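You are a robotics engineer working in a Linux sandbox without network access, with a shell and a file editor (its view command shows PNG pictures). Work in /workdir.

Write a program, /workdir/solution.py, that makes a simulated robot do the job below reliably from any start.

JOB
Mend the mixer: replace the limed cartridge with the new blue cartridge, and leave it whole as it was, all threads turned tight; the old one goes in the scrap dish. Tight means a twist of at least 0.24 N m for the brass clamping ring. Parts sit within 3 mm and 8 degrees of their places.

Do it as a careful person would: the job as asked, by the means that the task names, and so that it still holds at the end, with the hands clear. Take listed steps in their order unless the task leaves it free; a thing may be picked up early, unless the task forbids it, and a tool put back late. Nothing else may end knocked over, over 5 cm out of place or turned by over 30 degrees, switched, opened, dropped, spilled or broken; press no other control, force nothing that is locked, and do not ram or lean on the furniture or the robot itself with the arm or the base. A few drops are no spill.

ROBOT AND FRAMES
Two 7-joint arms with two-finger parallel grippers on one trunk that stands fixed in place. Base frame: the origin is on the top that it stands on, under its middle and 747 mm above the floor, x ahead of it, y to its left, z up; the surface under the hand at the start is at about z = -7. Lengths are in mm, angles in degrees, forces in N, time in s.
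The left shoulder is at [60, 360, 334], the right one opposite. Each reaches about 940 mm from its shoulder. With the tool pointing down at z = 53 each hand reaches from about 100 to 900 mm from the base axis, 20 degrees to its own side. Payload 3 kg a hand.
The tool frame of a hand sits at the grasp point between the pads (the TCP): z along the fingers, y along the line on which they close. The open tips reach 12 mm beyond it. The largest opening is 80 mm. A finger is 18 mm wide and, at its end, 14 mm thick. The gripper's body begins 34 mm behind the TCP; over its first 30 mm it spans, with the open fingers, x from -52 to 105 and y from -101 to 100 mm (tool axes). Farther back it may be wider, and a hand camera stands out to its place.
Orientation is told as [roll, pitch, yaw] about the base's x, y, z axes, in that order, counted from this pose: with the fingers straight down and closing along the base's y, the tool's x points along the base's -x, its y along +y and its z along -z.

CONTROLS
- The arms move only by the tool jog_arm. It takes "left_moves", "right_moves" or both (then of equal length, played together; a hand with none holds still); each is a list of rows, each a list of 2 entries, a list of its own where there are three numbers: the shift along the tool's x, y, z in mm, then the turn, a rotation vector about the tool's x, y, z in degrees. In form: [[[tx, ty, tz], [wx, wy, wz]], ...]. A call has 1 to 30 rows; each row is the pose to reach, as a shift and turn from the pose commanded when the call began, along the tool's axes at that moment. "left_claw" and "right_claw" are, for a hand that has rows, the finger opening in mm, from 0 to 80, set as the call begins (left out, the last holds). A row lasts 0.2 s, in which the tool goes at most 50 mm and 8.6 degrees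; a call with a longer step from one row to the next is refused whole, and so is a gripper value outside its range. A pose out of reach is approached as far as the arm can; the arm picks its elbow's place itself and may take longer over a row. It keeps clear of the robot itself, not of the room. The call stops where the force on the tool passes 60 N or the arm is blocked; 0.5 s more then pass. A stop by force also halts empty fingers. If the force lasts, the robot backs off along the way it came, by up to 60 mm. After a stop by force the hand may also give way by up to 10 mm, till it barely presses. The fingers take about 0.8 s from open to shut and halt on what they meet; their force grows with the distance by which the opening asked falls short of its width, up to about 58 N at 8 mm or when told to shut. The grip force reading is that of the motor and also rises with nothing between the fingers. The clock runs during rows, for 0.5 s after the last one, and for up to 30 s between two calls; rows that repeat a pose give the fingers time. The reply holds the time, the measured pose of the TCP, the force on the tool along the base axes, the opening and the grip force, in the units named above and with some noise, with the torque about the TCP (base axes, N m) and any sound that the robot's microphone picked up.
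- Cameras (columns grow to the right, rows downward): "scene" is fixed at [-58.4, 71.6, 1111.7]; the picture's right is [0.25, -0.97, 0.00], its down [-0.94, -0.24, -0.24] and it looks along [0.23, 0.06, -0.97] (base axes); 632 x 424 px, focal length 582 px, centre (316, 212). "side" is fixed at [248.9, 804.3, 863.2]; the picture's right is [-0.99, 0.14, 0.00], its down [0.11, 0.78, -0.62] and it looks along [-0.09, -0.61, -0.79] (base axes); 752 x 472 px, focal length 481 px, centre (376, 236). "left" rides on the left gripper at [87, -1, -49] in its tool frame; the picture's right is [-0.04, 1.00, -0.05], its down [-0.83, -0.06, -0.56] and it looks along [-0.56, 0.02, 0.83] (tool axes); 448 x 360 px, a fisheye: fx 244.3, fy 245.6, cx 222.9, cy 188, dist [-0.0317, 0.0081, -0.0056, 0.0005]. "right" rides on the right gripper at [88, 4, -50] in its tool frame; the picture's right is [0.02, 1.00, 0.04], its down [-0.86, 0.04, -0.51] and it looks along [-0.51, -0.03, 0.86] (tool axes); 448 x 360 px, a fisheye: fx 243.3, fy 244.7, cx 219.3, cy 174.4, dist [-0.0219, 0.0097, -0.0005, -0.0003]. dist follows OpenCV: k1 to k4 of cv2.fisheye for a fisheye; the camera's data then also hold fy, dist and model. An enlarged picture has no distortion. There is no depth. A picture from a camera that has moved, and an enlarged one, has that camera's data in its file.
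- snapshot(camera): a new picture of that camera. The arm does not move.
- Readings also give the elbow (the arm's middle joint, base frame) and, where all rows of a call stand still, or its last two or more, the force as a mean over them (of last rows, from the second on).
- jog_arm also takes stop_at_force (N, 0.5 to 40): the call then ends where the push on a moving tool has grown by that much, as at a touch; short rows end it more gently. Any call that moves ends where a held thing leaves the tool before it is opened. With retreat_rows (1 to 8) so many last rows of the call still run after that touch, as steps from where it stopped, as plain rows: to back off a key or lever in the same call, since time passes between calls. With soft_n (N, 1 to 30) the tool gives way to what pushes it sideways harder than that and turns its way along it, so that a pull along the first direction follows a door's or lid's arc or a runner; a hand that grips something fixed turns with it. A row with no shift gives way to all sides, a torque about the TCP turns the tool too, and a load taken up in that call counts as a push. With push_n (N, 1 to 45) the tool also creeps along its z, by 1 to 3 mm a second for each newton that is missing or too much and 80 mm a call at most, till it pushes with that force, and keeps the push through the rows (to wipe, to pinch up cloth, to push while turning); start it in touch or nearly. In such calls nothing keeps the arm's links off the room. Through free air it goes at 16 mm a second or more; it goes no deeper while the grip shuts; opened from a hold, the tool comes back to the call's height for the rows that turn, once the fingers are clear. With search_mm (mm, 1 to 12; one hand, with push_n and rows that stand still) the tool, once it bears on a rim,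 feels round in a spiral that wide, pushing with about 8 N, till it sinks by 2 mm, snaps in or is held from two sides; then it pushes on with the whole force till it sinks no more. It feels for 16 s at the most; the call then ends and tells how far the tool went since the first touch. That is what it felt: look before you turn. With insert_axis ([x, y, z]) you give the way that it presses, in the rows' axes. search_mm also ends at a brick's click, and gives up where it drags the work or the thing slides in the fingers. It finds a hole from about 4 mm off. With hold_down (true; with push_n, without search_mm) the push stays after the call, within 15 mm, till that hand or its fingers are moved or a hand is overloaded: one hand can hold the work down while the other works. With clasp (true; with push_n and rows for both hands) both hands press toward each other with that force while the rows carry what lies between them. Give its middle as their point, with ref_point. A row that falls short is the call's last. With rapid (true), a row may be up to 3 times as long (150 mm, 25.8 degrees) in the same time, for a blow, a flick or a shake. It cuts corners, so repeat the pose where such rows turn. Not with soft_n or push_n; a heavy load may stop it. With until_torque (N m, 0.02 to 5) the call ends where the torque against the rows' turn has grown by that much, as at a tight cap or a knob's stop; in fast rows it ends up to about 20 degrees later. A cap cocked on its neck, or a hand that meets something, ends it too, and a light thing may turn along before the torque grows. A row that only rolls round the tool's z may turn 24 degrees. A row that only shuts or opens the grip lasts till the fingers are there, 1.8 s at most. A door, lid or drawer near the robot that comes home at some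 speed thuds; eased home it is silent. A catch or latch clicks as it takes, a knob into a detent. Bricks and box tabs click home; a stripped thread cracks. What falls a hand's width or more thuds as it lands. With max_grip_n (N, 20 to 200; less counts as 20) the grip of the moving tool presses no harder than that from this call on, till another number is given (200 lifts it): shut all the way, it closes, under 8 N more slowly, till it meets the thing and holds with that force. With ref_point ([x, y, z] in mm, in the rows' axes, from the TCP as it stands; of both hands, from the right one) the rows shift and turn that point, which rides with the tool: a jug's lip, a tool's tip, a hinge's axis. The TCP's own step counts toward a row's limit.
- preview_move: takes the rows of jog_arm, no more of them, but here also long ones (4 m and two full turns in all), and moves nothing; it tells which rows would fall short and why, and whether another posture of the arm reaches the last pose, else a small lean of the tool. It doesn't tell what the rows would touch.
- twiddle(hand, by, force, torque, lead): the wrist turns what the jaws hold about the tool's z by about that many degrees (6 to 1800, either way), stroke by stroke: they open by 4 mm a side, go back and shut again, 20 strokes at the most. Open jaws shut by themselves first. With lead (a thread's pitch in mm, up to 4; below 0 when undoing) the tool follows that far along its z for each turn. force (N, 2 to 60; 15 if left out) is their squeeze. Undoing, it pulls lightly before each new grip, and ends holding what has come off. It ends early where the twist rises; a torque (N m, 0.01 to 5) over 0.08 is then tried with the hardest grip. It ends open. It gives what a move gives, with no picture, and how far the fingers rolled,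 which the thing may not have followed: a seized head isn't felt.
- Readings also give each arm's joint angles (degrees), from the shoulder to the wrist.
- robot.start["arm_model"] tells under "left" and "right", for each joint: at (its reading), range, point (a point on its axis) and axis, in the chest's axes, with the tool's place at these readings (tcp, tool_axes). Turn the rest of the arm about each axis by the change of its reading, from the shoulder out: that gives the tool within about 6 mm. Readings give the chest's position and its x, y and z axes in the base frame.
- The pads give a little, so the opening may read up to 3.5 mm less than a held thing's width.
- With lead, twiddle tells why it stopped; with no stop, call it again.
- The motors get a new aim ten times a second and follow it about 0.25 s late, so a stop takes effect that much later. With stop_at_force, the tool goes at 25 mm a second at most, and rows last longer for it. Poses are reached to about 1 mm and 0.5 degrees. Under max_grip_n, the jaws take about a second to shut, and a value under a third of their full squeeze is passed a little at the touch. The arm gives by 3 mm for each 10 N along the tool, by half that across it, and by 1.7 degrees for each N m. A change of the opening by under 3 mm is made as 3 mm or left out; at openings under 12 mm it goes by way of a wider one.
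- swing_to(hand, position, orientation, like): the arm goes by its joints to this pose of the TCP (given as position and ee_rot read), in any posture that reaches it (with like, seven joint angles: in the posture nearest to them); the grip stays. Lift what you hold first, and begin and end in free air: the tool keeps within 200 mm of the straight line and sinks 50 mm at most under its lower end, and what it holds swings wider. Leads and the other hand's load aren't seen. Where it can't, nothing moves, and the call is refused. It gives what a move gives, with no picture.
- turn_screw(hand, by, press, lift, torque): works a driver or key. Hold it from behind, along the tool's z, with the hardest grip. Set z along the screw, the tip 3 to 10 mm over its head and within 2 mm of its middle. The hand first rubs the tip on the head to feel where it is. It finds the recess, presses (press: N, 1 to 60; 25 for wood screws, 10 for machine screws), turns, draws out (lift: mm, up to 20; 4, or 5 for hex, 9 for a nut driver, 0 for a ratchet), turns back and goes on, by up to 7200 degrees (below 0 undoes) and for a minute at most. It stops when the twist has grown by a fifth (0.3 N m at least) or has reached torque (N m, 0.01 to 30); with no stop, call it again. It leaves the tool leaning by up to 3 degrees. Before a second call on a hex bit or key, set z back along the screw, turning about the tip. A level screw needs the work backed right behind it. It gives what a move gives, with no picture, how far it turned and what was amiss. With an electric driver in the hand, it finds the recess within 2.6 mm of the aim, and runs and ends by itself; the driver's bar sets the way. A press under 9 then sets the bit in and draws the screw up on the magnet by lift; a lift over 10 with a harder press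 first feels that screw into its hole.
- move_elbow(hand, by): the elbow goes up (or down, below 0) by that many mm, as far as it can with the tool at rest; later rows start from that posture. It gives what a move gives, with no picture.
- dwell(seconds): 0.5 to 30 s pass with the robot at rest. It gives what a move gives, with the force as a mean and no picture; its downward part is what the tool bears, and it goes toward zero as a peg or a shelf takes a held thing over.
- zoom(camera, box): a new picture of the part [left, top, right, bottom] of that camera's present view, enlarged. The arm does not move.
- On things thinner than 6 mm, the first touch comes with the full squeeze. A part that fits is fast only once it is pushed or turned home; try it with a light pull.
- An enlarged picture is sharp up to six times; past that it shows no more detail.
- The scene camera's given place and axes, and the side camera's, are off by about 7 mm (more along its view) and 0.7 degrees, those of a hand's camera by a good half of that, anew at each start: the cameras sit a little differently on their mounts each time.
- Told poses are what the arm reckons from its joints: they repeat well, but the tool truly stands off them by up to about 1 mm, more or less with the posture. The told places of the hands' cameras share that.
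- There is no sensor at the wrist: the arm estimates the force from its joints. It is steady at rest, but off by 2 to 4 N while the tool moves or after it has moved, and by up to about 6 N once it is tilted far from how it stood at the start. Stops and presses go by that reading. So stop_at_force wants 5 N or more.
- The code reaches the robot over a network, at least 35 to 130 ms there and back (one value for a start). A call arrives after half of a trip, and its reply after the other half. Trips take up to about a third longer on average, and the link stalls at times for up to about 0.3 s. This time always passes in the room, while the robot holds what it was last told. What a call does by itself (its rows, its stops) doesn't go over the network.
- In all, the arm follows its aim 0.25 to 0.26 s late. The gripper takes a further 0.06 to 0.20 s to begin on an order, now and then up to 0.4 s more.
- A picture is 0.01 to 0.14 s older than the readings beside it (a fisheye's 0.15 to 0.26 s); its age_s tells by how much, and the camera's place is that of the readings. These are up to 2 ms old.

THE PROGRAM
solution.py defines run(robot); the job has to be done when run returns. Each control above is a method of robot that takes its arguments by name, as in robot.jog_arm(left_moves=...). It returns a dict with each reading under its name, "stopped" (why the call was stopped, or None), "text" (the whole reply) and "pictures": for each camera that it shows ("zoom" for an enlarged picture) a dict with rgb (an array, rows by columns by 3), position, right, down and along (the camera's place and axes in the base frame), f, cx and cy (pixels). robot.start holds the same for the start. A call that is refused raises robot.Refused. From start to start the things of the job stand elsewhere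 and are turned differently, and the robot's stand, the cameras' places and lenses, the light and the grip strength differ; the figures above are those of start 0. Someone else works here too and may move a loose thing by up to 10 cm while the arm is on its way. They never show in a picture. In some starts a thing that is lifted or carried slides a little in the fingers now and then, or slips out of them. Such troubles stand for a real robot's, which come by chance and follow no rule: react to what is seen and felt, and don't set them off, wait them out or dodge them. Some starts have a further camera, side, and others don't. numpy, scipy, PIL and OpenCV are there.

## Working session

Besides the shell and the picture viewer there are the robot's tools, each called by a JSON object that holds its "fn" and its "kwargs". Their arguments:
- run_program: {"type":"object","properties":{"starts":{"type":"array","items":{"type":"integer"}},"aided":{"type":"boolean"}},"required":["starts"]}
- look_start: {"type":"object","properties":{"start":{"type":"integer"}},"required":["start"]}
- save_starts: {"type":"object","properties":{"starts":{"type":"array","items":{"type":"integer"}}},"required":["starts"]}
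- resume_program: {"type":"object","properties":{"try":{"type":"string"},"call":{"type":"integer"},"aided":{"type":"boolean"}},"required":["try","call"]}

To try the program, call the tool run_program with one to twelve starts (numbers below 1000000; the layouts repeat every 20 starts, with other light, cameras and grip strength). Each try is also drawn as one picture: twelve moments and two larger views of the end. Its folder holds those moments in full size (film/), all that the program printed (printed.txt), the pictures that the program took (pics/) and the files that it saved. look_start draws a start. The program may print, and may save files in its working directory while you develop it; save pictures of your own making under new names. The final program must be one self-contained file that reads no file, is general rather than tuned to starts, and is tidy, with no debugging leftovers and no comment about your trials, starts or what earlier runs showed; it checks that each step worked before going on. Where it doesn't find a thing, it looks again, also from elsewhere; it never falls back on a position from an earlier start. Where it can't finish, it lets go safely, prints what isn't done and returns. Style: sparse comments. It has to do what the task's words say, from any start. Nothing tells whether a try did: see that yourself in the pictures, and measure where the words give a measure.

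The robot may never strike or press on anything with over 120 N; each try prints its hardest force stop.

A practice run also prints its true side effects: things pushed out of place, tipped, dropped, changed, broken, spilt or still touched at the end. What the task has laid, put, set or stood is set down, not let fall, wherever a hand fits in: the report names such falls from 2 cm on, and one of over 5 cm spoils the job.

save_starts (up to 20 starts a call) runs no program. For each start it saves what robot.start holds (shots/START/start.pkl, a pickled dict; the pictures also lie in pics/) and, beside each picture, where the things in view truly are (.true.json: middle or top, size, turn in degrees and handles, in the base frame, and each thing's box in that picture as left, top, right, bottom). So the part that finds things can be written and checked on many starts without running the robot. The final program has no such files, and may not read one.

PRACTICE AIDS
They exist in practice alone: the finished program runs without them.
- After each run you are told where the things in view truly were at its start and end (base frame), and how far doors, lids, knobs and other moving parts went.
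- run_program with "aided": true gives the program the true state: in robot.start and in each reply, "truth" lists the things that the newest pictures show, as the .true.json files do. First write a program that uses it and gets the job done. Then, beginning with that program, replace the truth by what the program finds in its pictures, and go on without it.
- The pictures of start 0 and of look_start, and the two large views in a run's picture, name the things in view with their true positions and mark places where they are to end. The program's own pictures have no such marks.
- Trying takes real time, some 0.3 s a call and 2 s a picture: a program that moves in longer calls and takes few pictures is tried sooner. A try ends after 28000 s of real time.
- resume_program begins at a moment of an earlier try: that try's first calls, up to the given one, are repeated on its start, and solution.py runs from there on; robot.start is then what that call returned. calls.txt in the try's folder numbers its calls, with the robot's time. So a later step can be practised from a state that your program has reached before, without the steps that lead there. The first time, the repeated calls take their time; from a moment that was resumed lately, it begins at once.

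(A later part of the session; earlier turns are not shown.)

```bash
cd /workdir && ls && cat b.sh && wc -l src/* && cat src/a_geom.py src/b_arm.py
```

```text
__pycache__
b.sh
ba.py
base.py
dv.py
e.py
e_next.py
exp_lib.py
last.sh
mont.py
pics
rep.sh
runs
shots
show.py
solution.py
src
start0
sub.py
t1.py
t10.py
t11.py
t12.py
t13.py
t2.py
t3.py
t4.py
t5.py
t6.py
t7.py
t8.py
t9.py
t_marks.py
cd /workdir; cat src/[a-y]_*.py $1 src/z_dev.py > solution.py; python3 -m py_compile solution.py
  132 src/a_geom.py
  161 src/b_arm.py
   67 src/c_marks.py
  209 src/d_shapes.py
  116 src/e_bench.py
  134 src/f_scene.py
  172 src/g_eyes.py
  176 src/h_hands.py
  200 src/i_job.py
   55 src/z_dev.py
 1422 total
"""Replace the cartridge of a basin mixer. Lengths are in mm, angles in degrees, forces in N."""
import time
from collections import namedtuple
from contextlib import suppress
from dataclasses import dataclass
from itertools import chain, product

import cv2
import numpy as np
from scipy.optimize import least_squares
from scipy.spatial.transform import Rotation

UP = np.array([0.0, 0.0, 1.0])
FINGERS_DOWN = np.diag([-1.0, 1.0, -1.0])
WRIST, PALM, TIPS = 207.0, 34.0, 12.0
HAND_CORNERS = np.array([(x, side * y, z) for side in (1, -1)
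                         for x, y, z in ((-52, 20, -47), (-18, 101, -36), (18, 101, -36), (94, 25, -48), (108, 25, -70))])


class Trouble(Exception):
    """A step did not work."""


def wrap(angle):
    return (angle + 180.0) % 360.0 - 180.0


def length(v):
    return np.linalg.norm(v, axis=-1)


def unit(v):
    return v / (length(v)[..., None] + 1e-12)


def heading(v):
    return np.degrees(np.arctan2(v[1], v[0]))


def toward(angle):
    return np.array([np.cos(np.radians(angle)), np.sin(np.radians(angle)), 0.0])


def at_height(p, z):
    return np.array([p[0], p[1], z], float)


def turn(rotvec):
    return Rotation.from_rotvec(rotvec, degrees=True).as_matrix()


def rotvec_of(R):
    return Rotation.from_matrix(R).as_rotvec(degrees=True)


def swing(a, b):
    """The shortest rotation vector that takes direction a to direction b."""
    axis = np.cross(a, b)
    return unit(axis + [1e-9, 0, 0]) * np.degrees(np.arctan2(length(axis), a @ b))


def down(yaw, pitch=0.0, roll=0.0):
    """Tool axes; a positive pitch leans the hand away from its camera's side."""
    return Rotation.from_euler('xyz', [roll, pitch, yaw], degrees=True).as_matrix() @ FINGERS_DOWN


def grid(centre, half, step):
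    """Level square of points; x grows with the column, y with the row."""
    ticks = np.arange(-round(half / step), round(half / step) + 1) * step
    x, y = np.meshgrid(ticks, ticks)
    return np.stack([x, y, 0 * x], -1) + np.asarray(centre, float)


class View:
    """A picture with its camera."""

    def __init__(self, picture):
        self.lens = picture
        self.rgb = picture['rgb']
        self.eye = np.array(picture['position'], float)
        self.axes = np.array([picture['right'], picture['down'], picture['along']], float).T
        self.tool = None
        self.opening = None

    def mounted(self, mount):
        p, R = self.tool
        self.eye, self.axes = p + R @ mount[0], R @ mount[1]
        return self

    def project(self, points):
        lens = self.lens
        local = (np.asarray(points, float) - self.eye) @ self.axes
        xy, z = local[..., :2], local[..., 2]
        if lens.get('model') == 'fisheye':
            radius = length(xy) + 1e-9
            t = np.arctan2(radius, np.maximum(z, 1e-3))
            gain = t * np.polyval([*lens['dist'][::-1], 1.0], t * t) / radius
        else:
            gain = 1.0 / np.maximum(z, 1e-3)
        return xy * gain[..., None] * [lens['f'], lens.get('fy', lens['f'])] + [lens['cx'], lens['cy']]

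    def inside(self, uv):
        rows, columns = self.rgb.shape[:2]
        return (uv > 1).all(-1) & (uv < [columns - 2, rows - 2]).all(-1)

    def behind_hand(self, points):
        if self.tool is None:
            return np.zeros(points.shape[:-1], bool)
        p, R = self.tool
        eye, local = (self.eye - p) @ R, (points - p) @ R
        hidden = False
        for x in (32.0, 10.0, 0.0, -10.0):
            crossing = eye + (local - eye) * (eye[0] - x) / np.maximum(eye[0] - local[..., :1], 1e-3)
            out, z = np.abs(crossing[..., 1]) - self.opening / 2, crossing[..., 2]
            finger = (x < 20) & (z < TIPS + 1) & (out > -0.3) & (out < 20 - z / 2)
            hidden = hidden | (local[..., 0] < x) & (finger | (z < -PALM))
        return hidden

    def sample(self, points, image=None):
        """Picture values at a 2-D array of points, and which of these are in the picture."""
        uv = self.project(points).astype(np.float32)
        image = self.rgb.astype(np.float32) if image is None else image
        return cv2.remap(image, uv, None, cv2.INTER_LINEAR, borderMode=cv2.BORDER_REPLICATE), self.inside(uv)

    def pixels_per_mm(self, point):
        a, b = self.project([point, point + self.axes[:, 0]])
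        return float(length(a - b))

    def smoothed(self, point, mm):
        sigma = np.clip(mm * self.pixels_per_mm(point), 0.6, 12.0)
        return cv2.GaussianBlur(self.rgb.astype(np.float32), (0, 0), sigma)


class Arm:
    SETTLING = 0.4

    def __init__(self, robot, hand):
        self.robot, self.hand = robot, hand
        self.side = 1 if hand == 'left' else -1
        self.shoulder = at_height(robot.start['arm_model'][hand]['point'][0], 0.0)
        self.heard = ''
        self.read(robot.start)
        self.aim = self.p, self.R
        self.lens = robot.start['pictures'][hand]
        told = View(self.lens)
        self.told_mount = self.mount = (self.R.T @ (told.eye - self.p), self.R.T @ told.axes)

    def read(self, reply):
        self.reply = reply
        self.p = np.array(reply[self.hand + '_position'], float)
        roll, pitch, yaw = reply[self.hand + '_ee_rot']
        self.R = down(yaw, pitch, roll)
        self.force = np.array(reply[self.hand + '_force'], float)
        self.width = reply[self.hand + '_grip_width']
        self.torque = reply[self.hand + '_wrist_torque'][2]
        self.elbow = np.array(reply[self.hand + '_elbow'], float)
        self.stopped = reply['stopped']
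        self.heard += str(reply.get('heard', ''))

    def rows(self, poses):
        p0, R0 = self.aim
        return {self.hand + '_moves': [[(R0.T @ (p - p0)).tolist(), rotvec_of(R0.T @ R).tolist()] for p, R in poses]}

    def follow(self, poses, claw=None, **options):
        """Passes through the poses; False if the arm was stopped on the way."""
        if claw is not None:
            options[self.hand + '_claw'] = float(np.clip(claw, 0, 80))
        for first in range(0, len(poses), 30):
            chunk = poses[first:first + 30]
            self.read(self.robot.jog_arm(**self.rows(chunk), **options))
            self.aim = (self.p, self.R) if self.stopped or 'push_n' in options else chunk[-1]
            if self.stopped:
                return False
        return True

    def wait(self, rows=1, claw=None, **options):
        self.follow([self.aim] * rows, claw, **options)

    def shift(self, by, step=25.0, claw=None, **options):
        (p, R), count = self.aim, max(1, int(np.ceil(length(by) / step)))
        return self.follow([(p + by * k / count, R) for k in range(1, count + 1)], claw, **options)

    def twist(self, angle, rise=0.0, step=20.0, **options):
        """Turns clockwise about the upright through the TCP."""
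        (p, R), count = self.aim, max(1, int(np.ceil(abs(angle) / step)))
        shares = np.arange(1, count + 1) / count
        return self.follow([(p + rise * k * UP, turn(-angle * k * UP) @ R) for k in shares], **options)

    def polar(self, p, R):
        """A pose as bearing and distance from the shoulder, height, wrist angle from mid-range, and lean."""
        lean = swing(-UP, R[:, 2])
        yaw = heading(-(turn(-lean) @ R)[:, 0])
        out = p - self.shoulder
        return np.array([heading(out), length(out[:2]), p[2], wrap(yaw - self.mid_yaw(p)), *lean[:2]])

    def pose_of(self, polar):
        p = self.shoulder + polar[1] * toward(polar[0]) + polar[2] * UP
        return p, turn([*polar[4:], 0.0]) @ down(polar[3] + self.mid_yaw(p))

    def mid_yaw(self, p):
        return heading(p - self.shoulder) - 45.0 * self.side

    def route(self, p, R, over=None, step=40.0, start=None):
        """Poses round the shoulder that keep the wrist in range, by way of the height over."""
        corners = [self.polar(*(start or self.aim)), self.polar(p, R)]
        if over is not None:
            raised = [np.r_[c[:2], max(c[2], over), c[3:]] for c in corners]
            corners = [corners[0], *raised, corners[1]]
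        poses = []
        for a, b in zip(corners, corners[1:]):
            d = b - a
            way = length([np.radians(d[0]) * max(a[1], b[1]), d[1], d[2]])
            angle = length([d[0] + d[3], 1.3 * d[4], 1.3 * d[5]])
            count = int(np.ceil(max(way / step, angle / 7.5)))
            poses += [self.pose_of(a + d * k / count) for k in range(1, count + 1)]
        return poses + [(p, R)]

    def reaches(self, *stops, over=220):
        if any(abs(self.polar(*stop)[3]) > 155 for stop in stops):
            return False
        legs = [self.route(*stop, over, start=start) for start, stop in zip((self.aim, *stops), stops)]
        poses = [pose for leg in legs for pose in leg[::-int(np.ceil(len(leg) / 15))][::-1]]
        try:
            return 'fall short' not in self.robot.preview_move(**self.rows(poses))['text']
        except self.robot.Refused:
            return False

    def touches(self, p, R, force, step):
        """Moves on till something stops the hand twice in the same place."""
        for k in range(5):
            before = self.p
            if self.follow(self.route(p, R, step=step), stop_at_force=force):
                return False
            if k and length(self.p - before) < 0.8 or 'left the tool' in self.stopped:
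                break
            step = min(step, 2.0)
        return True

    def miss(self, p, R):
        return max(length(p - self.p), length(rotvec_of(self.R.T @ R)))

    def go(self, p, R=None, over=None, claw=None, step=40.0, within=3.0):
        """A move through free air."""
        R = self.aim[1] if R is None else R
        for _ in range(2):
            if not self.follow(self.route(p, R, over, step), claw):
                raise Trouble(f'the {self.hand} hand was {self.stopped}')
            if self.miss(p, R) < 3:
                break
            self.aim, over = (self.p, self.R), None
        else:
            raise Trouble(f'the {self.hand} hand cannot get to {np.round(p)}')
        for _ in range(4):
            if self.miss(p, R) < within:
                break
            self.follow([(p + 0.5 * (p - self.p), turn(0.5 * rotvec_of(R @ self.R.T)) @ R)])
            self.aim = p, R

    def relax(self):
        """Brings the elbow upright again if it has wandered to one side."""
        out = unit((self.p - WRIST * self.R[:, 2] - self.shoulder) * [1, 1, 0])
        if abs(np.cross(out, self.elbow - self.shoulder)[2]) > 70:
            self.shift(max(0, 360 - self.p[2]) * UP, 35)
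            with suppress(self.robot.Refused):
                self.read(self.robot.swing_to(hand=self.hand, position=[380, 100 * self.side, 380], orientation=[0, 0, -84 * self.side],
                                              like=[-39 * self.side, -25, 0, 137, 0, 70, 45 * self.side]))
            self.aim = self.p, self.R

    def view_of(self, picture):
        view = View(picture)
        R = view.axes @ self.told_mount[1].T
        view.tool, view.opening = (view.eye - R @ self.told_mount[0], R), self.width
        return view.mounted(self.mount)

    def snapshot(self):
        time.sleep(self.SETTLING)
        return self.view_of(self.robot.snapshot(camera=self.hand)['pictures'][self.hand])

    def look(self, point, size):
        time.sleep(self.SETTLING)
        camera = View(self.lens)
        camera.tool = self.p, self.R
        return self.view_of(enlarge(self.robot, self.hand, camera.mounted(self.mount), point, size))


def enlarge(robot, name, camera, point, size):
    """An enlarged picture, about size mm wide, round a point."""
    rows, columns = camera.rgb.shape[:2]
    half = np.clip(camera.lens['f'] * np.arctan(size / 2 / length(point - camera.eye)), 16, rows / 2)
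    u, v = np.clip(camera.project(point), half, [columns - half, rows - half])
    box = [float(edge) for edge in (u - half, v - half, u + half, v + half)]
    return robot.zoom(camera=name, box=box)['pictures']['zoom']
```

```bash
cd /workdir && cat src/h_hands.py src/i_job.py src/z_dev.py; cat e.py; cat rep.sh
```

```text
class Hands(Eyes):
    """Takes, carries and sets down the parts."""

    def holds(self, part, leans):
        """Ways to grip a part across its axis, each with a cost; lean is the fingers' angle to that axis."""
        spins, grip = (0, 180) if part.tilt > 25 else range(0, 360, 30), part.grip
        if part is self.scene.lever:
            spins = (90, 270) if part.fallen else (0, 180)
        if part.fallen and not part.slender:
            grip = 1.5
        for spin, lean in product(spins, leans):
            p, R = (grip + min(abs(lean), 30) / 12) * UP, down(spin + 180, lean)
            tool_p, tool_R = tool_pose((p, R), part.foot, part.axes)
            tips = tool_p[2] + TIPS * tool_R[2, 2] - 9 * abs(tool_R[2, 0]) - (part.width / 2 + 22) * abs(tool_R[2, 1])
            yield abs(lean) / 3 + abs(wrap(spin)) / 40, (p + max(0, self.scene.level + 2 - tips) * part.axes[2], R)

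    def plan(self, part, goals, leans=(0, 25, -25, 40, 60), worst=np.inf):
        """A hold on the part that the hand can take both here and at one of the goal poses, or None."""
        arm, scene, obstacles = self.arm, self.scene, self.scene.obstacles(part)

        def strain(pose):
            return scene.strain(arm, *pose, part.width + 20, obstacles)

        options = []
        for cost, hold in self.holds(part, leans):
            here = tool_pose(hold, part.foot, part.axes)
            cost += strain(here)
            if cost < worst:
                for there in sorted((tool_pose(hold, *goal) for goal in goals), key=strain)[:2]:
                    options.append((cost + strain(there), hold, here, there))
        arm.relax()
        for cost, hold, here, there in sorted(options, key=lambda option: option[0])[:30]:
            if cost < worst and arm.reaches(*((p - 10 * UP, R) for p, R in (here, there))):
                dbg('plan', part.name, round(cost), there[0], hold[1][:, 2])
                return hold
        return None

    def easiest(self, goals):
        """Of some poses for the held part, the one that suits the hand best."""
        arm, obstacles = self.arm, self.scene.obstacles(self.held)

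        def cost(goal):
            pose = tool_pose(self.hold, *goal)
            roll = abs(arm.polar(*pose)[3] - arm.polar(*arm.aim)[3])
            return self.scene.strain(arm, pose[0] + 3 * UP, pose[1], self.held.width + 20, obstacles) + roll / 30

        for _ in range(2):
            for goal in sorted(goals, key=cost)[:10]:
                if cost(goal) < np.inf and arm.reaches(tool_pose(self.hold, *goal)):
                    return goal
            arm.relax()
        raise Trouble(f'the {self.held.name} cannot be brought to its place')

    def close(self, part):
        self.arm.wait(2, 0, max_grip_n=70)
        if abs(self.arm.width - part.width) > 3:
            raise Trouble(f'the fingers have missed the {part.name}')

    def open(self, room=20):
        arm, width = self.arm, self.arm.width
        for _ in range(3):
            arm.wait(1, width + room)
            if arm.width > min(width + room / 2, 75):
                self.held = None
                return
        raise Trouble('the fingers do not open')

    def take(self, part, hold):
        arm = self.arm
        if hold is None:
            raise Trouble(f'the hand cannot get at the {part.name}')
        p, R = tool_pose(hold, part.foot, part.axes)
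        back = UP if part.fallen else part.axes[:, 2]
        self.travel(p + 55 * back, R, part.width + 22)
        if not self.scene.on_mixer(part.middle):
            fit = refine([arm.look(part.middle, 100)], part.shape, part.foot, part.axes, np.diag([2, 2, 0.3]), UP)
            dbg('  still', part.name, fit.foot - part.foot, round(fit.support, 2))
            if fit.support < 0.3 or length(fit.foot - part.foot) > 2.5:
                raise Trouble(f'the {part.name} has moved')
        if arm.touches(p + 4 * back, R, 12, 5):
            raise Trouble(f'something is in the way of the {part.name}')
        arm.go(p, R, within=0.8)
        self.close(part)
        part.foot = part.foot + (arm.p - part.foot) @ arm.R[:, 1] * arm.R[:, 1]
        self.held, self.hold = part, (part.axes.T @ (arm.p - part.foot), part.axes.T @ arm.R)

    def held_pose(self):
        axes = self.arm.R @ self.hold[1].T
        return self.arm.p - axes @ self.hold[0], axes

    def feel_hold(self):
        if abs(self.arm.width - self.held.width) > 3 or 'left the tool' in str(self.arm.stopped):
            raise Trouble(f'the {self.held.name} has slipped from the fingers')

    def check_hold(self):
        """Looks whether the part has slid in the fingers, and allows for it; returns by how much."""
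        arm, part = self.arm, self.held
        self.feel_hold()
        part.foot, part.axes = self.held_pose()
        (foot, axes, _), slide = find_held(arm.look(part.middle, 90), part.shape, part.foot, part.axes)
        if slide > 1.15:
            part.foot, part.axes = foot, axes
            self.hold = axes.T @ (arm.p - foot), axes.T @ arm.R
        return slide

    def carry(self, foot, axes, within=3.0):
        self.travel(*tool_pose(self.hold, foot, axes), within=within)
        if self.check_hold() > 1.15:
            self.arm.go(*tool_pose(self.hold, foot, axes), step=10, within=within)

    def lower(self, height, force=7.0):
        """Lowers the held part till it bears; returns how far its foot is then above that height."""
        arm, (p, R) = self.arm, self.arm.aim
        p = at_height(p, height + arm.p[2] - self.held_pose()[0][2])
        if arm.p[2] < p[2] + 12 or not arm.touches(p + 9 * UP, R, force + 3, 5):
            arm.touches(p - (4 + 0.4 * force) * UP, R, force, 1.2)
        self.feel_hold()
        return arm.p[2] - p[2]

    def let_go(self):
        part = self.held
        part.foot, part.axes = self.held_pose()
        self.open()
        self.arm.shift(55 * UP)

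    def set_down(self, goals):
        foot, axes = self.easiest(goals)
        self.carry(foot + 30 * UP, axes)
        short = self.lower(foot[2])
        dbg('  set', round(short, 1))
        if short > 6:
            self.scene.bench.occupy(foot, 20)
            raise Trouble(f'something is under the {self.held.name}')
        self.let_go()

    def aside(self, part, tilt=0):
        """Poses at a free place on the table."""
        scene = self.scene
        spot, lever = scene.free_spot(part, self.arm), part is scene.lever
        fronts = [scene.front] if lever and not part.fallen else range(0, 360, 30)
        tips = [turn(angle * toward(0 if lever else 90)) for angle in {tilt, -tilt}]
        return [(spot - part.shape.lowest(tip) * UP, upright(front) @ tip) for front in fronts for tip in tips]

    def entry(self, part):
        """Where the part's foot is just clear of the mixer."""
        scene = self.scene
        return scene.over_base(scene.NECK_TOP if part.slender else scene.STEM_TOP) + 16 * UP

    def lift_clear(self):
        part = self.held
        part.fitted = False
        rise = (self.entry(part) - self.held_pose()[0])[2] if self.scene.on_mixer(part.middle) else 20
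        if not self.arm.shift(rise * UP, 8):
            raise Trouble(f'the {part.name} does not come up')
        self.check_hold()

    def recover(self):
        """Sets down what is still held, notes where a lost part should be, and takes the hand clear."""
        arm, scene, part = self.arm, self.scene, self.held
        if part:
            part.foot, part.axes = self.held_pose()
            if not part.fitted and abs(arm.width - part.width) < 3:
                with suppress(Trouble):
                    self.lift_clear()
                    self.set_down(self.aside(part))
                    return
                part.foot, part.axes = self.held_pose()
            if not part.fitted:
                part.foot = part.seat + 10 * UP if scene.on_mixer(part.middle) else at_height(part.middle, scene.level)
                part.axes = upright(heading(part.axes[:, 0]))
        self.held = None
        if arm.width > 3:
            self.open()
        arm.shift(max(60, 240 - arm.p[2]) * UP * (arm.p[2] < 300), 20)


class Job(Hands):
    """The steps of the repair. Each can be begun again after a mishap."""
    HALF_PITCH = 0.85
    TIGHT = 0.55

    def work_loose(self):
        """Pulls upward, rocking more and more, till the held part comes."""
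        arm, start, (p, R) = self.arm, self.arm.p[2], self.arm.aim
        arm.heard = ''
        for pull, rock in ((4, 0), (6, 0), (6, 1.2), (7, 2.2), (7, 3.2), (9, 3.2), (9, 4.2), (11, 5), (13, 5)):
            sway = (0, 1, 1, 0, -1, -1, 0) if rock else (0,)
            arm.follow([(at_height(p, arm.p[2] + pull) + side * rock * R[:, 1], R) for side in sway])
            if 'pop' in arm.heard or arm.p[2] - start > 3:
                dbg('  loose', self.held.name, pull, rock, arm.heard)
                return
        arm.follow([(at_height(p, arm.p[2]), R)])
        raise Trouble(f'the {self.held.name} does not come off')

    def ring_pose(self, wrist, lifted):
        ring = self.scene.ring
        return ring.seat + max(ring.grip, lifted + TIPS + 2) * UP, down(self.arm.mid_yaw(ring.seat) + wrist)

    def regrip_ring(self, wrist, lifted):
        arm, ring = self.arm, self.scene.ring
        p, R = self.ring_pose(wrist, lifted)
        self.open(12)
        arm.twist(arm.polar(*arm.aim)[3] - wrist, p[2] - arm.aim[0][2], 23)
        arm.go(p, R, within=0.7)
        self.close(ring)
        self.held, self.hold = ring, (p - ring.seat - lifted * UP, down(180))

    def unscrew(self):
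        """Half turns till a light pull lifts the ring."""
        arm, lead = self.arm, self.HALF_PITCH * self.scene.scale
        lifted = self.held.foot[2] - self.held.seat[2]
        for strokes in range(13):
            start = arm.p[2]
            arm.shift(3.5 * UP)
            if arm.p[2] - start > 2.3:
                dbg('  undone', strokes)
                return
            arm.shift(-3.5 * UP)
            self.regrip_ring(-90, min(lifted + strokes * lead, 8))
            arm.twist(-180, lead)
        raise Trouble('the ring does not come off')

    def pick_up(self, part, hold):
        scene = self.scene
        self.take(part, hold)
        if scene.on_mixer(part.middle):
            if part is scene.ring:
                self.unscrew()
            else:
                self.work_loose()
        self.lift_clear()

    def put_aside(self, part):
        """Stands the part on a free place; one that has fallen over is turned up as far as the hand can lean."""
        leans = range(-177, 180, 3) if part.fallen else (0,) if part.fitted else (0, 25, -25, 40, 60)
        for tilt in (0, 20, 80, 90, 100) if part.fallen else (0,):
            goals = self.aside(part, tilt)
            hold = self.plan(part, goals, leans)
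            if hold:
                break
        self.pick_up(part, hold)
        self.set_down(goals)

    def fetch(self, part, goals):
        """Picks the part up square, so that it can go to one of the goals; by way of a free place if need be."""
        for _ in range(5):
            self.locate(part)
            hold = part.tilt < 8 and self.plan(part, goals, (0,), 70)
            if hold:
                return self.pick_up(part, hold)
            self.put_aside(part)
        raise Trouble(f'there is no good hold on the {part.name}')

    def take_off(self, part):
        if not part.fitted:
            self.locate(part)
        if self.scene.on_mixer(part.middle):
            self.put_aside(part)

    def scrap_old(self):
        scene, old = self.scene, self.scene.old

        def goals(height=4):
            return [(scene.dish + height * UP, upright(front)) for front in range(0, 360, 15)]

        for _ in range(3):
            if not old.fitted:
                self.locate(old)
                self.locate_dish()
                if length((old.middle - scene.dish)[:2]) < 25:
                    return
            self.pick_up(old, self.plan(old, goals()))
            self.carry(*self.easiest(goals(130)))
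            self.locate_dish()
            self.set_down(goals())
        raise Trouble('the limed cartridge does not stay in the dish')

    def put_on(self, part, fronts, proud, force=7.0):
        """Fetches the part and lowers it into place, feeling for the way in, till it is at most so proud of its seat."""
        arm, scene = self.arm, self.scene
        goals = [(part.seat, upright(front)) for front in fronts]
        self.fetch(part, goals)
        axes = self.ring_pose(90, 0)[1] @ self.hold[1].T if part is scene.ring else self.easiest(goals)[1]
        self.carry(self.entry(part), upright(heading(axes[:, 0])), 0.5)
        arm.heard = ''
        for k in range(4):
            short = self.lower(part.seat[2], force)
            dbg('  on', part.name, round(short, 1), arm.heard, self.held_pose()[0] - part.seat)
            if short < proud:
                return short
            arm.wait(2, push_n=10, search_mm=4)
            dbg('  search', arm.reply['text'][:400].replace('\n', ' '))
        raise Trouble(f'the {part.name} does not go on')

    def fit_new(self):
        new = self.scene.new
        self.put_on(new, [self.scene.front], 2.5, 15)
        self.let_go()
        new.fitted = True

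    def fit_ring(self):
        arm, ring, lead = self.arm, self.scene.ring, self.HALF_PITCH * self.scene.scale
        lifted = self.put_on(ring, range(0, 360, 30), 11)
        for strokes in range(12):
            if not arm.twist(180, -lead, 12, until_torque=self.TIGHT):
                break
            lifted = max(0, lifted - lead)
            self.regrip_ring(90, lifted)
        else:
            raise Trouble('the ring does not get tight')
        dbg('  tight', strokes, round(90 - arm.polar(*arm.aim)[3]), arm.stopped)
        for k in range(9):
            tq = []
            for _ in range(5):
                arm.wait(2)
                tq.append(arm.torque)
            dbg('  tq', k, round(np.mean(tq), 2), round(np.std(tq), 2), arm.reply['right_ee_rot'][2], arm.width)
            arm.twist(1.5, 0, 1.5) if k < 7 else self.open() if k == 7 else 0
        self.held = ring
        self.let_go()
        ring.foot, ring.fitted = ring.seat, True

    def press_on(self, part, fronts, opening):
        """Sets a push fit on, and presses it with the fingertips till it snaps in."""
        arm = self.arm
        self.put_on(part, fronts, 4)
        self.let_go()
        if 'snap' not in arm.heard:
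            top, R = part.seat + (part.shape.height + TIPS) * UP, down(heading(-arm.R[:, 0]))
            inward = unit((arm.shoulder - top) * [1, 1, 0])
            arm.go(top + 30 * UP, R, claw=opening)
            arm.go(top + 9 * UP)
            arm.touches(top - 6 * UP, R, 6, 1.5)
            for _ in range(12):
                if 'snap' in arm.heard or arm.force[2] > 48:
                    break
                arm.shift(2 * (0.17 * inward - UP), 1)
            dbg('  press', arm.heard, arm.force, arm.p - top)
            arm.shift(70 * UP)
        if 'snap' not in arm.heard:
            raise Trouble(f'the {part.name} does not snap in')
        part.foot, part.fitted = part.seat, True

    def steps(self):
        return [('find the mixer, the dish and the new cartridge', self.survey),
                ('take off the lever', lambda: self.take_off(self.scene.lever)),
                ('take off the shroud', lambda: self.take_off(self.scene.shroud)),
                ('unscrew the clamping ring', lambda: self.take_off(self.scene.ring)),
                ('put the limed cartridge in the scrap dish', self.scrap_old),
                ('put in the blue cartridge', self.fit_new),
                ('screw the clamping ring tight', self.fit_ring),
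                ('put on the shroud', lambda: self.press_on(self.scene.shroud, range(0, 360, 30), 20 * self.scene.scale)),
                ('put on the lever', lambda: self.press_on(self.scene.lever, [self.scene.front], 0))]

    def attempt(self, name, step):
        for _ in range(4):
            try:
                step()
                return True
            except (Trouble, self.robot.Refused) as trouble:
                dbg('!', f'{name}: {trouble}'[:150])
            with suppress(Trouble, self.robot.Refused):
                self.recover()
        return False


def run(robot):
    job = Job(robot)
    steps = job.steps()
    while steps and job.attempt(*steps[0]):
        steps.pop(0)
    with suppress(Trouble, robot.Refused):
        job.park(job.arm)
    dbg('TROUBLE Not done: ' + '; '.join(name for name, _ in steps[:1]) if steps else 'DONE')


# ---------------------------------------------------------------- DEV ONLY
import pickle, sys, traceback, time
np.set_printoptions(precision=1, suppress=True, linewidth=220)
DEV = dict(views=[], truth={}, log=[], n=0, t=0)
def _who():
    f = sys._getframe(2); out = []
    while f and len(out) < 4:
        if f.f_code.co_qualname.startswith(('Job.', 'Bench.', 'Hands.', 'Eyes.', 'dev_')): out.append(f.f_code.co_name)
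        f = f.f_back
    return '<'.join(out)
class Spy:
    def __init__(s, robot):
        s._r = robot; s.start = robot.start; s.Refused = robot.Refused; s._note(robot.start)
    def _note(s, r):
        ch = []
        for t in r.get('truth', []):
            t = {k: v for k, v in t.items() if k not in ('box', 'boxes')}
            if DEV['truth'].get(t['name']) != t:
                ch.append('%s %s y%s t%s z%s' % (t['name'], t.get('centre', t.get('top')), t.get('yaw'), t.get('tilt'), t.get('foot_top_z')))
            DEV['truth'][t['name']] = t
        return ch
    def __getattr__(s, name):
        def call(**kw):
            who = _who(); DEV['n'] += 1
            try: r = getattr(s._r, name)(**kw)
            except s.Refused as e:
                DEV['log'].append(f"{DEV['n']} {who} {name} REFUSED {e}"); raise
            ch = s._note(r); line = f"{DEV['n']} {who} {name}"
            hands = [h for h in ('left', 'right') if h + '_moves' in kw or kw.get('hand') == h]
            if name == 'preview_move': line += ' ' + hands[0] + ' ' + r['text'][:150].replace('\n', ' ')
            else:
                for h in hands:
                    DEV['t'] = r['time_s']
                    o = {k: (round(v, 1) if isinstance(v, float) else v) for k, v in kw.items() if 'moves' not in k}
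                    line += f" {h[0]} t{r['time_s']} {o or ''} p{r[h+'_position']} {r[h+'_ee_rot']} F{r[h+'_force']} Tz{r[h+'_wrist_torque'][2]} w{r[h+'_grip_width']}/{r[h+'_grip_force']} q{np.round(r[h+'_joint angles']).astype(int).tolist()} {(r['stopped'] or '')[:100]} {r.get('heard','')}"
            DEV['log'].append(line)
            for c in ch: DEV['log'].append('        T ' + c)
            return r
        return call
_view_init = View.__init__
def _vi(self, picture):
    _view_init(self, picture)
    if sys._getframe(1).f_code.co_name not in ('look', '__init__'):
        DEV['views'].append((_who(), DEV['n'], dict(DEV['truth']), self.__dict__))
View.__init__ = _vi
def dbg(*a):
    (print(*a) if str(a[0]).startswith(('DONE','TROUBLE','Trace','!')) else 0); DEV['log'].append('#### ' + ' '.join(map(str, a)))
_run = globals().get('dev_run', globals().get('run'))
def run(robot):
    try: _run(Spy(robot))
    except Exception: dbg(traceback.format_exc()[-1500:])
    open('log.txt', 'w').write('\n'.join(DEV['log']) + '\n')
    pickle.dump([(w, n, t, {k: d[k] for k in ('lens', 'eye', 'axes', 'tool', 'opening')}) for w, n, t, d in DEV['views']], open('views.pkl', 'wb'))
    print('calls', DEV['n'], 'time', DEV['t'])
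def dev_run(robot):
    old=Hands.carry
    def carry(self,foot,axes,within=3.0):
        if within<1:
            foot=foot+2.3*self.arm.R[:,0]*[1,1,0]
            if self.held.slender: axes=turn(10*UP)@axes
        old(self,foot,axes,within)
    Hands.carry=carry
    _job(robot)
_job=run
# rep.sh pattern [run]: grep the dbg lines of the last batch
n=${2:-$(ls runs | tail -1 | cut -d_ -f1)}
for d in $(ls -d runs/${n}_* | sort -t t -k3 -n); do echo "== ${d##*/}: $(grep -E "^#### +($1)" $d/log.txt | cut -c6-170 | tr -s ' ' | tr '\n' '|')"; done
```

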